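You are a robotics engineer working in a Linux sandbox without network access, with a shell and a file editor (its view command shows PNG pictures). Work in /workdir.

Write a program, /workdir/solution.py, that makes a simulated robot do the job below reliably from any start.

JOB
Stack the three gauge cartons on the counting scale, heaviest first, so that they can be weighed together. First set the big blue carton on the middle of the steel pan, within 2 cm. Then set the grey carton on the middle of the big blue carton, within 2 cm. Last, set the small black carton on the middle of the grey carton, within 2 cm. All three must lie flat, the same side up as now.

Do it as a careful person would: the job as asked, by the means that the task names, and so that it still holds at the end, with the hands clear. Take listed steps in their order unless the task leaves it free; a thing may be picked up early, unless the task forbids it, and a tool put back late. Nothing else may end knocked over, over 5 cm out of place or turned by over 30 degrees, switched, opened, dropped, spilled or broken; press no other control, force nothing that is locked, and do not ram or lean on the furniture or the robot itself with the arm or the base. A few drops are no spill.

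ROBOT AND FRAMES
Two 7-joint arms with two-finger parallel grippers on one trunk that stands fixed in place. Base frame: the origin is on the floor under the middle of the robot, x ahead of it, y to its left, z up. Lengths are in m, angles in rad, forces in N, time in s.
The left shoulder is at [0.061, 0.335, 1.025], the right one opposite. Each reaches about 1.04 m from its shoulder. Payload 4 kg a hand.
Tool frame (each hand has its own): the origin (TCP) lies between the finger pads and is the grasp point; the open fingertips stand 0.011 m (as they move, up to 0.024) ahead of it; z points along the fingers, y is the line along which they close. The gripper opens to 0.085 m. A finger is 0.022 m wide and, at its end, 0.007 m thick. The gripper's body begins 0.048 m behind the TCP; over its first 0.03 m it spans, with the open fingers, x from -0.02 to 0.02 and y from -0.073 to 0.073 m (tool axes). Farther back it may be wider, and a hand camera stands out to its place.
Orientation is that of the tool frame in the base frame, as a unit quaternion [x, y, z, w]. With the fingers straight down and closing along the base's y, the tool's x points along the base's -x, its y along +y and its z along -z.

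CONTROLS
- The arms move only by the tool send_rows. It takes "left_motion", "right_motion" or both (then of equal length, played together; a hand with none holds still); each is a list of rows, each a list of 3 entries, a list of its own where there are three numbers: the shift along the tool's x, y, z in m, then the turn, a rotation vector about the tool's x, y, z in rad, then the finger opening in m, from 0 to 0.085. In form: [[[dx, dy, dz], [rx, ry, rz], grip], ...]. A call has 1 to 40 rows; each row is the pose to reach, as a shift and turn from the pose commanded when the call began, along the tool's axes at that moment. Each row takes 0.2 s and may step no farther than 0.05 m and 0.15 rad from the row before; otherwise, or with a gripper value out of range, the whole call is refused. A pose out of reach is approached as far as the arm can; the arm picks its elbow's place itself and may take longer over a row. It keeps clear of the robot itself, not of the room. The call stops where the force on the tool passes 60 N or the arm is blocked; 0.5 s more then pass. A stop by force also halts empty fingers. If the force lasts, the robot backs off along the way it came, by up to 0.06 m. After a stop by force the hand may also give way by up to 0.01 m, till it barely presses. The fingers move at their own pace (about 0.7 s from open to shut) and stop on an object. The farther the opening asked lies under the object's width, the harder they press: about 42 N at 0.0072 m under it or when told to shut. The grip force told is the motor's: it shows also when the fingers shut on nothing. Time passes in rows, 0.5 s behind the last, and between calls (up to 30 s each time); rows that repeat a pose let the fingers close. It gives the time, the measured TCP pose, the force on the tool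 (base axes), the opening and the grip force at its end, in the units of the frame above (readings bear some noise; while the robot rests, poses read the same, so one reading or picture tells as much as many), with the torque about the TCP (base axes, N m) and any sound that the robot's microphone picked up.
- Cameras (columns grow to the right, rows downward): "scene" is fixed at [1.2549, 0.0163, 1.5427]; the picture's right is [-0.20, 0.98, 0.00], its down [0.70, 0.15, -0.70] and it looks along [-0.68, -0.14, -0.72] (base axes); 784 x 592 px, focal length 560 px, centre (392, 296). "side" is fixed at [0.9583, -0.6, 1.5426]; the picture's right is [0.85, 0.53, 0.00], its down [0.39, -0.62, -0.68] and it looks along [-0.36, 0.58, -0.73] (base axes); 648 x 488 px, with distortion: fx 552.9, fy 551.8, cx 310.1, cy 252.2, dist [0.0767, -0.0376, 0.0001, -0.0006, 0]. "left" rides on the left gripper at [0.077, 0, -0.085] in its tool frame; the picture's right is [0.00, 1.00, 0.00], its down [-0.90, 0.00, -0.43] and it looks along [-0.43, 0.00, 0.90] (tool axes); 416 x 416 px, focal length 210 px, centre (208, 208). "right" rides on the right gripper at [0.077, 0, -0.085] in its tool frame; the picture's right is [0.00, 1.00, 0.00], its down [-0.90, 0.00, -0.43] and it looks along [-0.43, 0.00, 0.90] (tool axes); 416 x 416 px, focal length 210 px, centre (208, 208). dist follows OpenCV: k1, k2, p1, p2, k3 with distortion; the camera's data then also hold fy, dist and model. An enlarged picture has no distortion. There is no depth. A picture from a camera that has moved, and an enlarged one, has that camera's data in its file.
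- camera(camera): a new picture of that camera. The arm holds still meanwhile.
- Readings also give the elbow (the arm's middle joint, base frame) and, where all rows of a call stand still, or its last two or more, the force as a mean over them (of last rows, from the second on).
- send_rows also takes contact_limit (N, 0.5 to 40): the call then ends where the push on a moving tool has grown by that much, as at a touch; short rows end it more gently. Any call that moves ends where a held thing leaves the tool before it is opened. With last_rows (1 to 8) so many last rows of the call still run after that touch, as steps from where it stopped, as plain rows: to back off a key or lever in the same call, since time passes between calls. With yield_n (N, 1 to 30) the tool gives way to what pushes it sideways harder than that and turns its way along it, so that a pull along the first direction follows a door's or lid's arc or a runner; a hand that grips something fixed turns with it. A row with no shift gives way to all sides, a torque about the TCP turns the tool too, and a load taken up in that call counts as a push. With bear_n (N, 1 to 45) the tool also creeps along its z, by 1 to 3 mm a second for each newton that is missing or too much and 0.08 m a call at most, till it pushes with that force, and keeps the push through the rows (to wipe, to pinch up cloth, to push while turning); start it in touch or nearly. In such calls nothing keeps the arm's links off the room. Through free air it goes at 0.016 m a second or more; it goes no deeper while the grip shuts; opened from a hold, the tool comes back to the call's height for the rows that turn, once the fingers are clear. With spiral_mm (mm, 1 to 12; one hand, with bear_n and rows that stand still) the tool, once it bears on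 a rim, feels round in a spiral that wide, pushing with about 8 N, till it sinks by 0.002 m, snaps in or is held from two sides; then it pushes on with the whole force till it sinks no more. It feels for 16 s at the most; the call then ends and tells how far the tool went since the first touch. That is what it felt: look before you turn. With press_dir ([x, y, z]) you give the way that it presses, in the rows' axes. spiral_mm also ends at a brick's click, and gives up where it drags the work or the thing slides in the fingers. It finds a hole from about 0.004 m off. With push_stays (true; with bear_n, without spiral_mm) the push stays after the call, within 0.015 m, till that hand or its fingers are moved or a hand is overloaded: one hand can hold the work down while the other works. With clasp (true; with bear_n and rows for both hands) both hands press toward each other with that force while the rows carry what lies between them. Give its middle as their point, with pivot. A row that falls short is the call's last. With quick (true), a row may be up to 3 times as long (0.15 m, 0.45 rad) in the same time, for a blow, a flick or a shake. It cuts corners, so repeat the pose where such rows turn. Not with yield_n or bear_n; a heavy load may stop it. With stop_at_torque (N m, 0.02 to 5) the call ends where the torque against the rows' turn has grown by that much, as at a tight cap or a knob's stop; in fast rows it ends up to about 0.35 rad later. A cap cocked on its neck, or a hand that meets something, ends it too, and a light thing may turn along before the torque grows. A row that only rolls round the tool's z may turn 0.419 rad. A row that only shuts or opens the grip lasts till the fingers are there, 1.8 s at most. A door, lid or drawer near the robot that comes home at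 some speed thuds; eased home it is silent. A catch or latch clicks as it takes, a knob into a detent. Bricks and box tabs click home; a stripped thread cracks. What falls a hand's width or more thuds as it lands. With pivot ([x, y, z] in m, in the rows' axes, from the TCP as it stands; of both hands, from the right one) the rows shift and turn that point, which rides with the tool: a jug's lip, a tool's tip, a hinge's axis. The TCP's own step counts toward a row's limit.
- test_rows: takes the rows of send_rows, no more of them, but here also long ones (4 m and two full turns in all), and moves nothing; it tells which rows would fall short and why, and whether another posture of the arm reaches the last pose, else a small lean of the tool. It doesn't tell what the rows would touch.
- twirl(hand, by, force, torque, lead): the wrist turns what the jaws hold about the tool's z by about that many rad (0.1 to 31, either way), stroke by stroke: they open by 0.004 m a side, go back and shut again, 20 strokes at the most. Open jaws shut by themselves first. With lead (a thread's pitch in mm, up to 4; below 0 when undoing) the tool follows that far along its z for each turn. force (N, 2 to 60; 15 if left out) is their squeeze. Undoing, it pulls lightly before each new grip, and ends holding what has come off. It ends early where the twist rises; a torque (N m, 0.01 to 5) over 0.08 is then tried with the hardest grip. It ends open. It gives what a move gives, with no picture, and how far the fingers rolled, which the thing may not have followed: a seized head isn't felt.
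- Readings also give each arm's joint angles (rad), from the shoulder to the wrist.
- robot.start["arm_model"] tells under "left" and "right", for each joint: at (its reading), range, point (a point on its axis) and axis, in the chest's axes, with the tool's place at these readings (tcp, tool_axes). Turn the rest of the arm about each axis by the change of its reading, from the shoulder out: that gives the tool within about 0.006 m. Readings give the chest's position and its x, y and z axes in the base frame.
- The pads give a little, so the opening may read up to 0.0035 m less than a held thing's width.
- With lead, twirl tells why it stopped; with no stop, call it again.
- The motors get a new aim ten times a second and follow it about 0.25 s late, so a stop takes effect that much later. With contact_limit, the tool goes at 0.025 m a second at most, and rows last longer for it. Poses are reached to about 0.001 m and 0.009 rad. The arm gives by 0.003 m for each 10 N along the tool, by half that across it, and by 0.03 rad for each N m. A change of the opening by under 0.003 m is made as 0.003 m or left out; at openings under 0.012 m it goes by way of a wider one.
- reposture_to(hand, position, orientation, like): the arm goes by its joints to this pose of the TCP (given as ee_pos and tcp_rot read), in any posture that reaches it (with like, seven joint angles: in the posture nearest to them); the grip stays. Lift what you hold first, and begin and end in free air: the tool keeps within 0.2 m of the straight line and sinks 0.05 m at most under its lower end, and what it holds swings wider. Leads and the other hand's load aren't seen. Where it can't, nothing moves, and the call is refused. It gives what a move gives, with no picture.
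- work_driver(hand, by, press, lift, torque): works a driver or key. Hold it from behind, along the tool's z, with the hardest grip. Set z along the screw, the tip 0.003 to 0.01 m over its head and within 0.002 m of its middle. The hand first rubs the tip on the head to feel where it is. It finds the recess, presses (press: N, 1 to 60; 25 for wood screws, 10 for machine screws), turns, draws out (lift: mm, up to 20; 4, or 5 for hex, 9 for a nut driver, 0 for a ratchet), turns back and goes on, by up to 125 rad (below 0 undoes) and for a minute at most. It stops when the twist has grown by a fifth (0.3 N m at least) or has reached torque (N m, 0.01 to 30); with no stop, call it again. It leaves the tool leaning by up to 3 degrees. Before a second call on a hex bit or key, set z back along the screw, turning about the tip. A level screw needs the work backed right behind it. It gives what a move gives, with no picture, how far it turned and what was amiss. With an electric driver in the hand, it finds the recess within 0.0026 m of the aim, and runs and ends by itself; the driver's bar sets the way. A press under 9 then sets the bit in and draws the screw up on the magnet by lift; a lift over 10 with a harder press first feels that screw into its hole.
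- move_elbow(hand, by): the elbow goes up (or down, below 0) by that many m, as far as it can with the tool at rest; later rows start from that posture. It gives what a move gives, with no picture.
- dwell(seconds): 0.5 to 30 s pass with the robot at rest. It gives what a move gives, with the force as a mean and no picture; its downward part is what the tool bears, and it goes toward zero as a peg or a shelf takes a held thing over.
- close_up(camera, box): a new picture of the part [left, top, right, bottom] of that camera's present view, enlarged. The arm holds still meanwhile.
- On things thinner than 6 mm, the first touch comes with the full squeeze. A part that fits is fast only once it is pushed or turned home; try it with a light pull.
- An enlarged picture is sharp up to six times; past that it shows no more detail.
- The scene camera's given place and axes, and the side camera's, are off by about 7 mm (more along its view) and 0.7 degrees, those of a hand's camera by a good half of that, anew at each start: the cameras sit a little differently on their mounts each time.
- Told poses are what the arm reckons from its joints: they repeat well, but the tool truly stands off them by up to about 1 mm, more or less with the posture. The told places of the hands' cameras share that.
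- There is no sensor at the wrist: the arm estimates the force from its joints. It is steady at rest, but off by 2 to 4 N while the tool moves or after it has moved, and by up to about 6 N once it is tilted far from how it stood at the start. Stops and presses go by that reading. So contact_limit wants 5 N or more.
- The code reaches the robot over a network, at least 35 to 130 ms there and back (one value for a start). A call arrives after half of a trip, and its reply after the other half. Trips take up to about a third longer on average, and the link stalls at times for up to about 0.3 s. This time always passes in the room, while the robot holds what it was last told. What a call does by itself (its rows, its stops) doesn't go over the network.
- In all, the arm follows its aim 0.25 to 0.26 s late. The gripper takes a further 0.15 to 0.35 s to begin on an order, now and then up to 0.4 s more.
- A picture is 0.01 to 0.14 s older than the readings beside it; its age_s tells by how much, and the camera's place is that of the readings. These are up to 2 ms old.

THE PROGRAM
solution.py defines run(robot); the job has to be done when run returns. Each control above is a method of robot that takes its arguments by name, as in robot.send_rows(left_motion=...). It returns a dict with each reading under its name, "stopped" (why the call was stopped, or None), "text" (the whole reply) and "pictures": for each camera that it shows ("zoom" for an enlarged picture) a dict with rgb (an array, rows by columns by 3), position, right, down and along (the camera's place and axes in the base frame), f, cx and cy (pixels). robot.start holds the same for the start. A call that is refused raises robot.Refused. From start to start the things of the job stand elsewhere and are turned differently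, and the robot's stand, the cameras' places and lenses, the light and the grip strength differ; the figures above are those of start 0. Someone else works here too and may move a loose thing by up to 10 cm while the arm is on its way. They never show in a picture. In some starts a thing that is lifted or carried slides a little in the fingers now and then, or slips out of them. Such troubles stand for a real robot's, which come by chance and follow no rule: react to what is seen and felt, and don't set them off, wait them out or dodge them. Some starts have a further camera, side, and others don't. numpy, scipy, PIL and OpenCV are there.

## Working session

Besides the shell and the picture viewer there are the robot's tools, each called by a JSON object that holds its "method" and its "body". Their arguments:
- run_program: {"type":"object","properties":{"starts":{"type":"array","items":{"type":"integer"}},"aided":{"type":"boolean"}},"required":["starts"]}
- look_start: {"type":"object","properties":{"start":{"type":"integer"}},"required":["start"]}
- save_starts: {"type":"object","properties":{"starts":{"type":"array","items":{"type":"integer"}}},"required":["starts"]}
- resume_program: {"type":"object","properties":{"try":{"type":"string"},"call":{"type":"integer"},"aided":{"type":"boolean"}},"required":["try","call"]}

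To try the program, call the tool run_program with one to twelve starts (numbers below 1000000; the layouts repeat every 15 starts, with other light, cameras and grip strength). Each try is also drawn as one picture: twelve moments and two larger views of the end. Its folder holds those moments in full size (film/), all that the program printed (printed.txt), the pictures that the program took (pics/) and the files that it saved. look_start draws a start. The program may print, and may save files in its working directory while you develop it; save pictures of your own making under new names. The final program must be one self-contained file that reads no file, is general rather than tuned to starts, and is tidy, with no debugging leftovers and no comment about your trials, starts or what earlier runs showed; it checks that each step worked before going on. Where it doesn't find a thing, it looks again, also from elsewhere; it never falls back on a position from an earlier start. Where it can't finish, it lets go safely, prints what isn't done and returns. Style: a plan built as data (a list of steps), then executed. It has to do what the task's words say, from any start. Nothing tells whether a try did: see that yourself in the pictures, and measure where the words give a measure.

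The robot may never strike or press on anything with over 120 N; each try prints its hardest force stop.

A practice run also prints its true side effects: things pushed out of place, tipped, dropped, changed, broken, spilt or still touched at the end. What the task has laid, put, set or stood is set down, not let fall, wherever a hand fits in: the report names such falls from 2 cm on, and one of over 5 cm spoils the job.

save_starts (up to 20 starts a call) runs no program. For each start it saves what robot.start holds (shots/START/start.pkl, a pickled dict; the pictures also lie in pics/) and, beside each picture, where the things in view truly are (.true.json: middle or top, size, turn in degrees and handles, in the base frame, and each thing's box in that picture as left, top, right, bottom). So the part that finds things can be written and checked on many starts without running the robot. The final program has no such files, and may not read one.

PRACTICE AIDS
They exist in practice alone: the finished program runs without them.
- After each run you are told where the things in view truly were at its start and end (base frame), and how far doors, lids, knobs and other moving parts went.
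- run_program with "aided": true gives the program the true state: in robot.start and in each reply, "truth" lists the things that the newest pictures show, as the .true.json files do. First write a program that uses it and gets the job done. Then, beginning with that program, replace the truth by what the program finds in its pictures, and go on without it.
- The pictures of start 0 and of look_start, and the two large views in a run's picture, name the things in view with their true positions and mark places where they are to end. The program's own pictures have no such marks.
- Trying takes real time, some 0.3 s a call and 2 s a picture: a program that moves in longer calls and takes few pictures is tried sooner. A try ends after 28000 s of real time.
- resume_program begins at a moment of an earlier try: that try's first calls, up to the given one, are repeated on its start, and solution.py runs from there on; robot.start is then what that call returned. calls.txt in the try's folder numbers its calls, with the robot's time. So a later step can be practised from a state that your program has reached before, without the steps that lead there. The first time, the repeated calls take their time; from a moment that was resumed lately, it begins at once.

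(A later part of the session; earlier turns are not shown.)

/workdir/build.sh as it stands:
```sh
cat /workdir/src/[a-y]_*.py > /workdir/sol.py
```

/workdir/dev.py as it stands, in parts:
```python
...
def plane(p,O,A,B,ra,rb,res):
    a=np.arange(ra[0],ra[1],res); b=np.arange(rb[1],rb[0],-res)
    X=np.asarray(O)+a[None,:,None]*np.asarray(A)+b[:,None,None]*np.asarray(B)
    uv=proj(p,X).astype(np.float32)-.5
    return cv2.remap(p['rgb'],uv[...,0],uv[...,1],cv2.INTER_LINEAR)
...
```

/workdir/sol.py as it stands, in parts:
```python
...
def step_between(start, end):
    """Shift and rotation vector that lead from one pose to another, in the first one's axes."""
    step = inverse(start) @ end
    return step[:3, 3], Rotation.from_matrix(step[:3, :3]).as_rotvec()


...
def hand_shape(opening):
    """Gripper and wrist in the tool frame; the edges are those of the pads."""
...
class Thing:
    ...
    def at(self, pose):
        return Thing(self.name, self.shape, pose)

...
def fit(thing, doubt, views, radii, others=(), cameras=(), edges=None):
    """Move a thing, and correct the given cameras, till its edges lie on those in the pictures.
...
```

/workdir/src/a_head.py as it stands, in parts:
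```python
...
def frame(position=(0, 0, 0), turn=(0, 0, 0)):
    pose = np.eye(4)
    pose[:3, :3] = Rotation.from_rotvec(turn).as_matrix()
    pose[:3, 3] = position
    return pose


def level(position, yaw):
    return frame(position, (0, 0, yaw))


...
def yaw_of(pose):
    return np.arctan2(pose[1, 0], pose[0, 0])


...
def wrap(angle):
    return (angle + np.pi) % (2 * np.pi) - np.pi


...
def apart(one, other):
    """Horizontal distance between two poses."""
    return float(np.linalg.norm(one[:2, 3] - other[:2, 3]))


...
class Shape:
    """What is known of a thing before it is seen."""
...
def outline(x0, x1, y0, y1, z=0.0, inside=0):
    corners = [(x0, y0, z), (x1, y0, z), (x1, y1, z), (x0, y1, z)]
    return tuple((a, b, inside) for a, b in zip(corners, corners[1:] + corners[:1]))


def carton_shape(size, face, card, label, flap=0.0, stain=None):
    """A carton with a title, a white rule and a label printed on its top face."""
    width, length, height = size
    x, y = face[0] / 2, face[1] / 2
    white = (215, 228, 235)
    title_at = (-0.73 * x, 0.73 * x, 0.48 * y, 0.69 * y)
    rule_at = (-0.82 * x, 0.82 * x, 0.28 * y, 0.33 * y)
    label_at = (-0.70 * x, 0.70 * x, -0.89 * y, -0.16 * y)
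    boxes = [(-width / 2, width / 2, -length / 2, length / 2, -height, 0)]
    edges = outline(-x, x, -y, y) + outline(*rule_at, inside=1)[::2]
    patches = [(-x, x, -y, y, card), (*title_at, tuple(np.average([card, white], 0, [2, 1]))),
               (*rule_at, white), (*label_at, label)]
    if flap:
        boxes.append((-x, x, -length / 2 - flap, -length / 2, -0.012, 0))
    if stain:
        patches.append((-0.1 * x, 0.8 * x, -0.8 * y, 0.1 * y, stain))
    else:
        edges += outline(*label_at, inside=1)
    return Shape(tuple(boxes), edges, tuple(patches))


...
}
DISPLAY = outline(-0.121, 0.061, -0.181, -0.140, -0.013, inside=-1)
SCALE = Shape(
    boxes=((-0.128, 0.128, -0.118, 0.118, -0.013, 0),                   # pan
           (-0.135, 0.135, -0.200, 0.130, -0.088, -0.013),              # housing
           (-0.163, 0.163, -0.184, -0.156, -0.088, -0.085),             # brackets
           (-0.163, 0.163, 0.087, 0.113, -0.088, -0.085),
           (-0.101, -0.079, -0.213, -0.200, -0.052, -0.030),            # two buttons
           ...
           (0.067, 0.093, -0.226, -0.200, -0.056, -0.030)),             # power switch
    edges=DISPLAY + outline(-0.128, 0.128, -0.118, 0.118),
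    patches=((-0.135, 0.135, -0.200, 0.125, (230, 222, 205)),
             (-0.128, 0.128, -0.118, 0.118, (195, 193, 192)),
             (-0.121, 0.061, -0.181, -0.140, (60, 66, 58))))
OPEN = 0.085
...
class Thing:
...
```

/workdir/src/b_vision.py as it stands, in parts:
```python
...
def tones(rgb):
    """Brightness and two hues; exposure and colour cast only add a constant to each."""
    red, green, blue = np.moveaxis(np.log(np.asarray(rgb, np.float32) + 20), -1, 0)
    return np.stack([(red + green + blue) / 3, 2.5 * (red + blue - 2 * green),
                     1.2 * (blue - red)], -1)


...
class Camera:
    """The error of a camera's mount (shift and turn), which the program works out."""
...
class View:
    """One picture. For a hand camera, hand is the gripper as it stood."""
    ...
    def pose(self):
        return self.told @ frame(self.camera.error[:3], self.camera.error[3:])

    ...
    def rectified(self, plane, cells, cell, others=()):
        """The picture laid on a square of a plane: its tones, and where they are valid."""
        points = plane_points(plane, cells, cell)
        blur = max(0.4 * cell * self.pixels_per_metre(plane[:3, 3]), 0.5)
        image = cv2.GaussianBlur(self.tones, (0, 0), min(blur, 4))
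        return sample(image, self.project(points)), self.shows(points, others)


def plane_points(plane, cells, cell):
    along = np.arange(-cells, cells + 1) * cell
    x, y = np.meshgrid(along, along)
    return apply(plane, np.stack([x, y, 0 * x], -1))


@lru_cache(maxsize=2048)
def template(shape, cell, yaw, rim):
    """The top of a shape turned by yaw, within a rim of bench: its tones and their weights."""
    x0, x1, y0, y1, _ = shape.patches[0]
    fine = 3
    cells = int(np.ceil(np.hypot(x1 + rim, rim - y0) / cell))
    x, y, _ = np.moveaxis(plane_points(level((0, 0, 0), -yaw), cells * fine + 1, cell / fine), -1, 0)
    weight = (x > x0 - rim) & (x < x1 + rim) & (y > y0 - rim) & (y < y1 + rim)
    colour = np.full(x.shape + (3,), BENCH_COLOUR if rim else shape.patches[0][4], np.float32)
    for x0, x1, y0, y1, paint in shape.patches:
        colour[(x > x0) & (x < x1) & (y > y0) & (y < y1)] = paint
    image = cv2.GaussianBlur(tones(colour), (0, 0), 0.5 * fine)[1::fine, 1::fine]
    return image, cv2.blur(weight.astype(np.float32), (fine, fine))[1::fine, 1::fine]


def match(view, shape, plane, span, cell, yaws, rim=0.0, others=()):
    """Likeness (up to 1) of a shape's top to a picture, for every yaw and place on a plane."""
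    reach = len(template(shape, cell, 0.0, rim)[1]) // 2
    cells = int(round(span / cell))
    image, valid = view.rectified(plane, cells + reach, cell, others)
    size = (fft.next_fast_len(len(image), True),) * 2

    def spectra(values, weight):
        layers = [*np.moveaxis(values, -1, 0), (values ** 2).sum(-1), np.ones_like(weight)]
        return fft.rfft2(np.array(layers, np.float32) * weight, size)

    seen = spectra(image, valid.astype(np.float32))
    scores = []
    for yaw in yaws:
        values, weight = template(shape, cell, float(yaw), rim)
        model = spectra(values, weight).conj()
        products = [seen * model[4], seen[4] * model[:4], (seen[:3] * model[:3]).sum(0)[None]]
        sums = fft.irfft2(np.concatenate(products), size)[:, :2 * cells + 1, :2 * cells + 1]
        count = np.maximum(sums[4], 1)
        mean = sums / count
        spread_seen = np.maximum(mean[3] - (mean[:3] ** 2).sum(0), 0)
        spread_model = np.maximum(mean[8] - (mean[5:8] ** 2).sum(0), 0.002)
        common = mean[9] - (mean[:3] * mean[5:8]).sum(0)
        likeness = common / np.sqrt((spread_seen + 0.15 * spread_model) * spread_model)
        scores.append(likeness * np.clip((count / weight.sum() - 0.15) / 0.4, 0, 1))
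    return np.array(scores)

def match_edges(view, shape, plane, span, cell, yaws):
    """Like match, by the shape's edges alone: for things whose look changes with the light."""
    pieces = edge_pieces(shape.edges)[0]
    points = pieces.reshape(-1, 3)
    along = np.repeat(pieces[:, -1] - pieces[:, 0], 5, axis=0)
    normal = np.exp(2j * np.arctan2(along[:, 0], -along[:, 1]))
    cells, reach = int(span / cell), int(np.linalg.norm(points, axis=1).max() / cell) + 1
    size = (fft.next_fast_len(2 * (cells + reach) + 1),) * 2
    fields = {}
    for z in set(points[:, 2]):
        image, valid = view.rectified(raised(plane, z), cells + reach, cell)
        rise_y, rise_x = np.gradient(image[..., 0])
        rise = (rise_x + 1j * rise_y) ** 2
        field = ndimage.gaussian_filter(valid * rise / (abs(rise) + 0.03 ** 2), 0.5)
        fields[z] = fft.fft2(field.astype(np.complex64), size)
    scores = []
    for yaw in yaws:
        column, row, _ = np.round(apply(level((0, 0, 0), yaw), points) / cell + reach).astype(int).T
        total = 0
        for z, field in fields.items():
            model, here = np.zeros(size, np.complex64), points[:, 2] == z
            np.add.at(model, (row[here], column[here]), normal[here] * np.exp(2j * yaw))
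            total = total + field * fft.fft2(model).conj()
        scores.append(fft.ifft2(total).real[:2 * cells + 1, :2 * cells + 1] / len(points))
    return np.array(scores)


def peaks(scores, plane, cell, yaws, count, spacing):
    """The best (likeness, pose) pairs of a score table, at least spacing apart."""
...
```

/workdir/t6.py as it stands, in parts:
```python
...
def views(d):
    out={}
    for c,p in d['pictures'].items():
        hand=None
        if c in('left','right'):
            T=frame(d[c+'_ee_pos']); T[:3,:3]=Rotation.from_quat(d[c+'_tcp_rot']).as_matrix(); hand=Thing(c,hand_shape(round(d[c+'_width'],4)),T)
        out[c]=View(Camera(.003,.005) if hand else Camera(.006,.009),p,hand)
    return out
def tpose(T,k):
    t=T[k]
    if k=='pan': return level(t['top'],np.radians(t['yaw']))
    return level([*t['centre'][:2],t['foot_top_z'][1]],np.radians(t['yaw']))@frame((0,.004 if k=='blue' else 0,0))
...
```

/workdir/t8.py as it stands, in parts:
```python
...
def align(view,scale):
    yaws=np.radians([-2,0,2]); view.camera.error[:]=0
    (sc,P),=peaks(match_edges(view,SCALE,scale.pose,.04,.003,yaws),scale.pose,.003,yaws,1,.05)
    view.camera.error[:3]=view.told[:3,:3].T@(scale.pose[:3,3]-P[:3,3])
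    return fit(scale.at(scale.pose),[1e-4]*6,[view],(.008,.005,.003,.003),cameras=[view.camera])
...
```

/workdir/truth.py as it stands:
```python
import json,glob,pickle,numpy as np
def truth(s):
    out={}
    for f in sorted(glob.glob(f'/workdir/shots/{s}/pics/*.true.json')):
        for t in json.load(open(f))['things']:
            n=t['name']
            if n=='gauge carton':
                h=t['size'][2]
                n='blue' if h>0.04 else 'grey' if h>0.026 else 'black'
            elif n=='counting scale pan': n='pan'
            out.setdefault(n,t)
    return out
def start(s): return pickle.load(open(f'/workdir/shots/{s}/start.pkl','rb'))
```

View /workdir/pics/a.png

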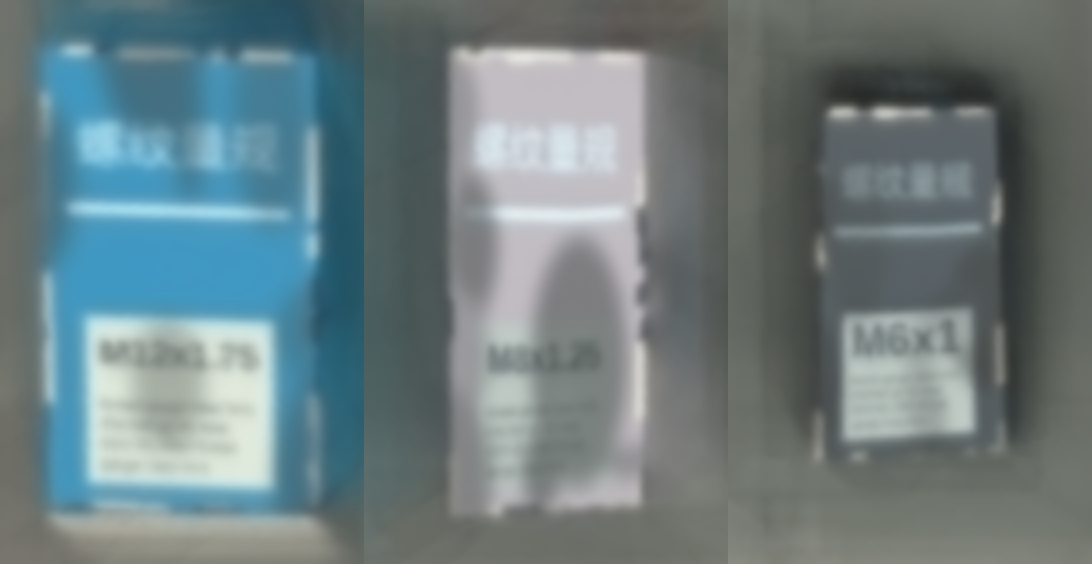

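```bash
cd /workdir; python3 - <<'E'
import re
p='src/a_head.py'; s=open(p).read()
a=s.index('def carton_shape'); b=s.index('DISPLAY = ')
s=s[:a]+'''def carton_shape(size, face, colours, flap=0.0, stains=()):
    """A carton with a title, a rule and a headed label printed on its top face."""
    width, length, height = size
    x, y = face[0] / 2, face[1] / 2
    card, title, rule, label, heading = (
        (x0 * x, x1 * x, y0 * y, y1 * y) for x0, x1, y0, y1 in
        [(-0.93, 0.93, -0.96, 0.96), (-0.73, 0.73, 0.48, 0.69), (-0.82, 0.82, 0.28, 0.33),
         (-0.70, 0.70, -0.89, -0.16), (-0.60, 0.60, -0.39, -0.25)])
    patches = [(*at, colour) for at, colour in zip((card, title, rule, label, heading), colours)]
    patches[4:4] = [(x0 * x, x1 * x, y0 * y, y1 * y, colour) for x0, x1, y0, y1, colour in stains]
    edges = outline(-x, x, -y, y) + outline(*rule, inside=1)[::2]
    if not stains:
        edges += outline(*label, inside=1)
    boxes = [(-width / 2, width / 2, -length / 2, length / 2, -height, 0)]
    if flap:
        boxes.append((-x, x, -length / 2 - flap, -length / 2, -0.012, 0))
    return Shape(tuple(boxes), edges, tuple(patches))


BENCH_COLOUR = (115, 121, 114)
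CARTONS = {
    "blue": carton_shape(
        (0.070, 0.118, 0.045), (0.068, 0.1145),
        [(70, 145, 182), (106, 164, 190), (190, 225, 240), (195, 208, 198), (165, 178, 172)],
        flap=0.010),
    "grey": carton_shape(
        (0.050, 0.120, 0.034), (0.0476, 0.115),
        [(186, 181, 186), (215, 220, 228), (220, 235, 240), (165, 175, 170), (122, 130, 128)],
        stains=[(-0.05, 0.75, -0.8, 0.1, (130, 132, 132)), (-1, -0.6, -0.05, 0.4, (150, 148, 150))]),
    "black": carton_shape(
        (0.049, 0.090, 0.018), (0.045, 0.0865),
        [(90, 97, 103), (113, 126, 130), (150, 170, 175), (165, 176, 172), (135, 145, 143)]),
}
'''+s[b:]
s=s.replace('''    edges=DISPLAY + outline(-0.128, 0.128, -0.118, 0.118),
    patches=((-0.135, 0.135, -0.200, 0.125, (230, 222, 205)),
             (-0.128, 0.128, -0.118, 0.118, (195, 193, 192)),
             (-0.121, 0.061, -0.181, -0.140, (60, 66, 58))))''','''    edges=DISPLAY + outline(-0.128, 0.128, -0.118, 0.118))''')
open(p,'w').write(s)
p='src/b_vision.py'; s=open(p).read()
a=s.index('@lru_cache(maxsize=2048)'); b=s.index('def match_edges')
s=s[:a]+'''@lru_cache(maxsize=2048)
def template(shape, cell, yaw):
    """The top of a shape, turned by yaw: its tones against the bench's, and their weights."""
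    x0, x1, y0, y1, card = shape.patches[0]
    fine, cells = 3, int(np.ceil(np.hypot(x1, y1) / cell))
    points = plane_points(level((0, 0, 0), -yaw), cells * fine + 1, cell / fine)
    x, y = points[..., 0], points[..., 1]
    weight = ((abs(x) < x1) & (abs(y) < y1)).astype(np.float32)
    colour = np.full(points.shape, card, np.float32)
    for x0, x1, y0, y1, paint in shape.patches:
        colour[(x > x0) & (x < x1) & (y > y0) & (y < y1)] = paint
    image = cv2.GaussianBlur(tones(colour) - tones(BENCH_COLOUR), (0, 0), 0.5 * fine)
    return image[1::fine, 1::fine], cv2.blur(weight, (fine, fine))[1::fine, 1::fine]


def match(view, shape, plane, span, cell, yaws, others=(), bench=None):
    """Likeness (up to 1) of a shape's top to a picture, for every yaw and place on a plane.

    Pattern and contrast always count; given the bench's tones, the overall colour does too.
    """
    reach = len(template(shape, cell, 0.0)[1]) // 2
    cells = int(round(span / cell))
    image, valid = view.rectified(plane, cells + reach, cell, others)
    image -= image.mean((0, 1)) if bench is None else bench
    size = (fft.next_fast_len(len(image), True),) * 2

    def spectra(values, weight):
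        layers = [*np.moveaxis(values, -1, 0), (values ** 2).sum(-1), np.ones_like(weight)]
        return fft.rfft2(np.array(layers, np.float32) * weight, size)

    seen = spectra(image, valid.astype(np.float32))
    scores = []
    for yaw in yaws:
        values, weight = template(shape, cell, float(yaw))
        model = spectra(values, weight).conj()
        products = [seen * model[4], seen[4] * model[:4], (seen[:3] * model[:3]).sum(0)[None]]
        sums = fft.irfft2(np.concatenate(products), size)[:, :2 * cells + 1, :2 * cells + 1]
        count = np.maximum(sums[4], 1)
        mean = sums / count
        spread_seen = np.maximum(mean[3] - (mean[:3] ** 2).sum(0), 1e-4)
        spread_model = np.maximum(mean[8] - (mean[5:8] ** 2).sum(0), 0.002)
        likeness = (mean[9] - (mean[:3] * mean[5:8]).sum(0)) / np.sqrt(spread_seen * spread_model)
        likeness *= np.exp(-(np.log(spread_seen / spread_model) / 3.5) ** 2)
        if bench is not None:
            likeness *= np.exp(-((mean[:3] - mean[5:8]) ** 2).sum(0) / 0.5 ** 2)
        scores.append(likeness * np.clip((count / weight.sum() - 0.15) / 0.4, 0, 1))
    return np.array(scores)


'''+s[b:]
s=s.replace("cells, reach = int(span / cell), int(np.linalg","cells, reach = int(round(span / cell)), int(np.linalg")
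open(p,'w').write(s)
E
sh build.sh; cat > t11.py <<'E'
from t8 import *
for s in range(20):
    d=start(s); V=views(d); T=truth(s); out=f'{s:2d}'; t0=time.time()
    scale=Thing('scale',SCALE,tpose(T,'pan')); B={}
    for c in ('scene','side'):
        align(V[c],scale)
        im,valid=V[c].rectified(scale.pose@frame((.05,-.15,-.088)),50,.005,[scale]); B[c]=np.median(im[valid],0)
    yaws=np.radians(np.arange(0,360,7.5))
    for k,sh in CARTONS.items():
        P=tpose(T,k); plane=scale.pose@frame((0,-.15,sh.height-.088),(0,0,.06)); out+=f' | {k}'
        S={c:match(V[c],sh,plane,.5,.003,yaws,[scale],B[c]) for c in ('scene','side')}
        E={c:match_edges(V[c],sh,plane,.5,.003,yaws) for c in ('scene',)}
        for M in (S['scene'],S['side'],S['scene']*.7+E['scene']*.3):
            res=peaks(M,plane,.003,yaws,6,.03)
            good=[r for r in res if apart(r[1],P)<.02]; bad=[r for r in res if apart(r[1],P)>=.02]
            out+=f' {good[0][0]:.2f}/{bad[0][0]:.2f}({apart(good[0][1],P)*1000:.0f}{"" if abs(wrap(yaw_of(good[0][1])-yaw_of(P)))<.2 else "Y"})' if good else ' MISS'
    print(out,round(time.time()-t0,1))
E
python3 t11.py
```

```text
 0 | blue 0.80/0.30(4) 0.87/0.48(4) 0.70/0.23(4) | grey 0.79/0.54(3) 0.78/0.52(2) 0.74/0.40(3) | black 0.75/0.47(4) 0.84/0.55(3) 0.68/0.40(4) 4.2
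 1 | blue 0.83/0.53(4) 0.85/0.49(4) 0.76/0.45(4) | grey 0.79/0.61(4) 0.79/0.56(6) 0.73/0.43(4) | black 0.83/0.46(3) 0.80/0.58(5) 0.78/0.34(3) 4.4
 2 | blue 0.82/0.04(7) 0.83/0.03(5) 0.73/0.13(7) | grey 0.83/0.51(6) 0.82/0.48(3) 0.69/0.41(3) | black 0.83/0.48(2) 0.86/0.55(1) 0.73/0.40(2) 4.6
 3 | blue 0.85/0.06(4) 0.83/0.50(3) 0.76/0.13(2) | grey 0.77/0.51(2) 0.79/0.50(2) 0.68/0.38(2) | black 0.87/0.59(4) 0.76/0.51(1) 0.72/0.51(4) 4.3
 4 | blue 0.82/0.05(3) 0.78/0.06(5) 0.73/0.13(3) | grey 0.79/0.54(3) 0.78/0.61(4) 0.72/0.39(3) | black 0.75/0.53(5) 0.76/0.54(5) 0.68/0.43(2) 4.3
 5 | blue 0.82/0.04(4) 0.77/0.04(5) 0.76/0.14(4) | grey 0.80/0.53(3) 0.80/0.50(4) 0.74/0.37(3) | black 0.87/0.62(3) 0.85/0.47(4) 0.72/0.50(4) 4.2
 6 | blue 0.86/0.04(6) 0.81/0.06(5) 0.76/0.13(3) | grey 0.81/0.50(2) 0.80/0.57(6) 0.69/0.38(2) | black 0.84/0.63(3) 0.83/0.66(4) 0.69/0.54(3) 4.4
 7 | blue 0.71/0.06(2) 0.78/0.05(2) 0.66/0.15(3) | grey 0.78/0.51(2) 0.78/0.47(4) 0.72/0.35(2) | black 0.80/0.61(2) 0.82/0.60(5) 0.74/0.49(5) 3.9
 8 | blue 0.71/0.05(4) 0.86/0.42(6) 0.67/0.25(4) | grey 0.79/0.52(4) 0.76/0.52(5) 0.71/0.40(2) | black 0.80/0.55(3) 0.84/0.54(4) 0.70/0.44(3) 3.8
 9 | blue 0.78/0.52(2) 0.83/0.46(4) 0.70/0.39(2) | grey 0.80/0.53(0) 0.80/0.55(4) 0.69/0.40(0) | black 0.79/0.46(2) 0.84/0.52(4) 0.73/0.36(3) 3.7
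10 | blue 0.72/0.03(5) 0.84/0.48(6) 0.67/0.24(5) | grey 0.78/0.48(7) 0.81/0.51(3) 0.70/0.36(4) | black 0.80/0.67(3) 0.86/0.64(2) 0.72/0.54(3) 3.6
11 | blue 0.89/0.04(2) 0.76/0.05(3) 0.79/0.13(2) | grey 0.79/0.55(2) 0.79/0.55(5) 0.69/0.40(2) | black 0.86/0.49(6) 0.87/0.64(5) 0.74/0.41(6) 4.1
12 | blue 0.69/0.05(7) 0.65/0.04(6) 0.65/0.17(7) | grey 0.80/0.56(2) 0.74/0.46(2) 0.75/0.41(2) | black 0.84/0.49(2) 0.85/0.57(3) 0.73/0.40(2) 4.2
13 | blue 0.81/0.03(4) 0.84/0.03(5) 0.74/0.14(4) | grey 0.75/0.52(1) 0.74/0.47(5) 0.65/0.41(1) | black 0.84/0.54(3) 0.81/0.65(4) 0.74/0.39(3) 4.1
14 | blue 0.78/0.05(3) 0.78/0.09(7) 0.72/0.12(3) | grey 0.74/0.44(2) 0.79/0.49(7) 0.69/0.33(2) | black 0.82/0.54(4) 0.83/0.61(6) 0.74/0.47(4) 3.6
15 | blue 0.77/0.34(3) 0.87/0.05(4) 0.71/0.27(3) | grey 0.80/0.56(3) 0.81/0.58(2) 0.71/0.42(3) | black 0.76/0.49(1) 0.87/0.51(3) 0.66/0.39(1) 4.1
16 | blue 0.87/0.04(3) 0.86/0.03(3) 0.76/0.26(3) | grey 0.79/0.58(3) 0.79/0.58(2) 0.73/0.41(3) | black 0.82/0.61(2) 0.84/0.56(3) 0.74/0.49(2) 3.9
17 | blue 0.78/0.04(5) 0.85/0.05(4) 0.72/0.13(5) | grey 0.76/0.57(1) 0.78/0.51(5) 0.71/0.40(1) | black 0.86/0.48(3) 0.85/0.63(1) 0.77/0.37(3) 4.0
18 | blue 0.84/0.55(4) 0.75/0.04(6) 0.76/0.46(4) | grey 0.81/0.59(2) 0.81/0.50(4) 0.71/0.41(2) | black 0.83/0.54(1) 0.71/0.57(8) 0.73/0.39(1) 4.1
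19 | blue 0.80/0.04(4) 0.81/0.06(4) 0.73/0.12(4) | grey 0.77/0.51(1) 0.80/0.54(6) 0.68/0.38(1) | black 0.78/0.53(4) 0.81/0.67(8) 0.71/0.40(1) 4.1
```

```bash
cd /workdir; cat > t12.py <<'E'
from t6 import *
import pickle
def tr(lst):
    T={}
    for t in lst:
        if t['name']=='gauge carton': h=min(t['size']); T['blue' if h>.04 else 'grey' if h>.026 else 'black']=t
        if t['name']=='counting scale pan': T['pan']=t
    return T
def hv(cam,e):
    r=e['reading']; T=frame(r['right_ee_pos']); T[:3,:3]=Rotation.from_quat(r['right_tcp_rot']).as_matrix()
    return View(cam,e['pic'],Thing('hand',hand_shape(round(r['right_width'],4)),T))
def err(P,Q):
    s,t=step_between(P,Q); return np.r_[s*1000,np.degrees(t)]
if __name__=='__main__':
  np.set_printoptions(precision=1,suppress=True,linewidth=200)
  ALL={}
  for s in (0,2,6,8):
    L=[e for e in pickle.load(open(f'runs/004_start{s}/log.pkl','rb')) if e['camera']=='right']
    cam=Camera(.003,.005); P=tpose(truth(s),'pan'); scale=Thing('scale',SCALE,P@frame((.004,-.003,.003),(0,0,.01)))
    vs=[hv(cam,e) for e in L if e['tag'] in('look blue','look grey','pre grey')]+[hv(cam,e) for e in L if e['tag']=='placed blue']
    for v in vs[:1]:
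        fit(v.hand.at(v.hand.pose),[1e-5]*6,[v],(.006,.003,.001),cameras=[cam])
    print('fingers',cam.error*1000)
    q=fit(scale,[.01,.01,.01,.001,.001,.03],vs,(.008,.004,.003,.003),cameras=[cam]); print(s,'scale',round(q,2),err(P,scale.pose),cam.error*1000)
    for e in L:
        tag,k=e['tag'].split(); T=tr(e['truth'])
        if k not in T or T[k]['tilt']>3 or (k=='black' and s!=6 and tag not in('look',)): continue
        v=hv(cam,e); P=tpose(T,k); sh=CARTONS[k]; plane=P@frame((.004,-.005,0),(0,0,.05)); yaws=np.radians(np.arange(-15,16,3))
        (sc,Q),=peaks(match(v,sh,plane,.02,.0015,yaws),plane,.0015,yaws,1,.02)
        t=Thing(k,sh,Q); q=fit(t,[.005,.005,.005,.1,.1,.1],[v],(.004,.003,.002))
        ALL.setdefault((k,tag),[]).append(np.r_[sc*10,q*10,err(P,t.pose)])
  for k,v in ALL.items(): print(k,len(v),np.mean(v,0),np.std(v,0))
E
python3 t12.py
```

```text
fingers [-0.6  0.1  1.7  0.1  0.   0.6]
0 scale 0.91 [ 1.5 -3.  -5.   0.   0.  -0.3] [  0.4   2.1   9.3 -14.9   1.3   6.5]
fingers [-1.4  1.9  1.  -0.2 -1.5 -1.1]
2 scale 0.81 [ 1.5 -4.2 -3.6  0.1 -0.   0.3] [-1.9  1.7  1.4 -3.1  0.6 -3.4]
fingers [-1.  -0.2 -1.9 -0.2  0.3  0.5]
6 scale 0.7 [-4.9 -3.2 -5.2 -0.   0.  -0. ] [-0.7 -0.4 -0.8  5.1 -1.8  0.7]
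fingers [-0.  -0.6  3.4  0.6 -0.4 -0.4]
8 scale 0.78 [ 2.   0.1 -0.6  0.   0.  -0. ] [-0.1 -0.5  4.3  1.9  1.4  0.7]
('blue', 'look') 5 [ 8.   9.6  0.8 -1.   0.7 -0.5  3.6 -0.3] [0.3 0.4 2.  1.8 1.8 0.3 0.7 0.3]
('blue', 'pre') 5 [ 7.5  9.8  0.8  0.  -1.1 -1.6  2.4 -0.7] [0.6 0.2 1.8 1.7 1.9 1.5 1.1 0.4]
('blue', 'at') 4 [ 7.1  9.8  0.6  0.7 -2.1 -0.8  2.3 -0.6] [0.5 0.2 1.9 2.1 1.9 1.  0.5 0.5]
('blue', 'closed') 4 [ 6.9 10.   0.3  0.9 -2.5 -0.2  2.2 -0.4] [0.6 0.  2.1 2.1 1.7 0.7 1.2 0.3]
('blue', 'lifted') 4 [ 6.8  9.7  0.3  0.8 -2.2 -0.4  1.7 -0.9] [0.5 0.3 2.5 2.3 0.8 1.4 0.5 0.3]
('blue', 'before') 4 [ 6.8  9.5 -0.1  0.4 -2.9 -1.5  2.7 -0.6] [0.6 0.6 2.2 1.8 1.6 0.6 1.3 0.6]
('blue', 'hover') 4 [ 6.9  9.7  0.5  0.6 -1.8 -2.   4.3 -0.3] [0.6 0.3 0.7 1.7 1.2 0.7 2.3 0.9]
('blue', 'set') 4 [ 7.2 10.   0.5  0.8 -2.  -2.1  4.  -0.2] [0.5 0.  1.7 2.3 1.5 0.4 0.6 0.2]
('blue', 'placed') 4 [ 8.4  9.4  1.1 -0.4 -1.6 -1.4  5.2  0.1] [0.1 0.2 2.5 1.8 1.7 0.2 1.4 0.3]
('grey', 'look') 4 [ 8.1  9.7 -0.5 -2.2  0.4  2.   0.4 -0.5] [0.1 0.2 2.1 1.8 1.6 0.6 0.2 0.2]
('grey', 'pre') 4 [ 8.  10.  -0.6 -1.6 -0.2  1.7  0.9 -0.4] [0.3 0.  1.9 1.4 1.5 0.4 0.4 0.2]
('grey', 'at') 4 [ 7.6 10.  -0.6 -1.4 -0.7  0.8  0.3 -0.6] [0.3 0.  1.9 1.7 1.7 0.3 0.4 0.2]
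('grey', 'closed') 4 [ 6.9 10.  -1.  -0.7 -2.9  1.4  0.2 -0.8] [0.3 0.  1.8 2.2 1.1 0.4 0.5 0.2]
('grey', 'lifted') 4 [ 6.9 10.  -1.2 -0.6 -2.3  0.1 -0.5 -0.9] [0.3 0.  1.7 1.8 1.8 0.8 0.8 0.1]
('grey', 'before') 4 [ 6.7 10.  -0.9 -0.3 -2.2  1.3 -0.3 -0.8] [0.2 0.  2.1 2.4 1.5 2.7 1.2 0.2]
('grey', 'hover') 4 [ 6.8 10.  -0.8 -0.6 -2.2  1.8  0.1 -0.6] [0.2 0.  2.3 1.9 1.  0.8 1.  0.2]
('grey', 'set') 4 [ 6.7 10.  -0.6 -1.1 -0.2  0.6  0.8 -0.5] [0.2 0.  2.3 2.6 2.  1.3 0.7 0.6]
('grey', 'placed') 4 [ 8.1  9.5 -0.8 -2.8  0.3  1.2  0.9 -0.3] [0.1 0.2 2.  1.9 1.8 0.5 0.1 0.2]
('black', 'look') 4 [ 8.7  9.7 -0.8 -1.6  1.4 -0.4 -0.2 -0.8] [0.1 0.3 2.3 1.1 2.7 3.3 1.2 0.4]
('black', 'pre') 1 [ 7.1 10.  -3.9 -2.3 -3.9 -2.2 -0.2 -0.4] [0. 0. 0. 0. 0. 0. 0. 0.]
('black', 'at') 1 [ 5.6 10.  -3.9 -2.2 -4.7 -3.1 -1.8  0.4] [0. 0. 0. 0. 0. 0. 0. 0.]
('black', 'closed') 1 [ 4.4 10.  -3.7 -3.  -4.  -3.4 -0.2  1.2] [0. 0. 0. 0. 0. 0. 0. 0.]
('black', 'lifted') 1 [ 4.3  8.9 -3.8 -3.2 -3.9 -3.7  0.4  1.5] [0. 0. 0. 0. 0. 0. 0. 0.]
('black', 'before') 1 [ 3.5  9.5 -4.2 -3.8 -3.6  1.3  1.6  1.4] [0. 0. 0. 0. 0. 0. 0. 0.]
('black', 'hover') 1 [ 3.3 10.  -4.6 -2.8 -4.1 -2.2 -2.2  1.1] [0. 0. 0. 0. 0. 0. 0. 0.]
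('black', 'set') 1 [ 3.3 10.  -4.3 -3.  -4.5 -1.8 -3.1  0.9] [0. 0. 0. 0. 0. 0. 0. 0.]
('black', 'placed') 1 [ 8.9 10.  -4.6 -5.3  0.2 -3.3 -2.1  0.1] [0. 0. 0. 0. 0. 0. 0. 0.]
```

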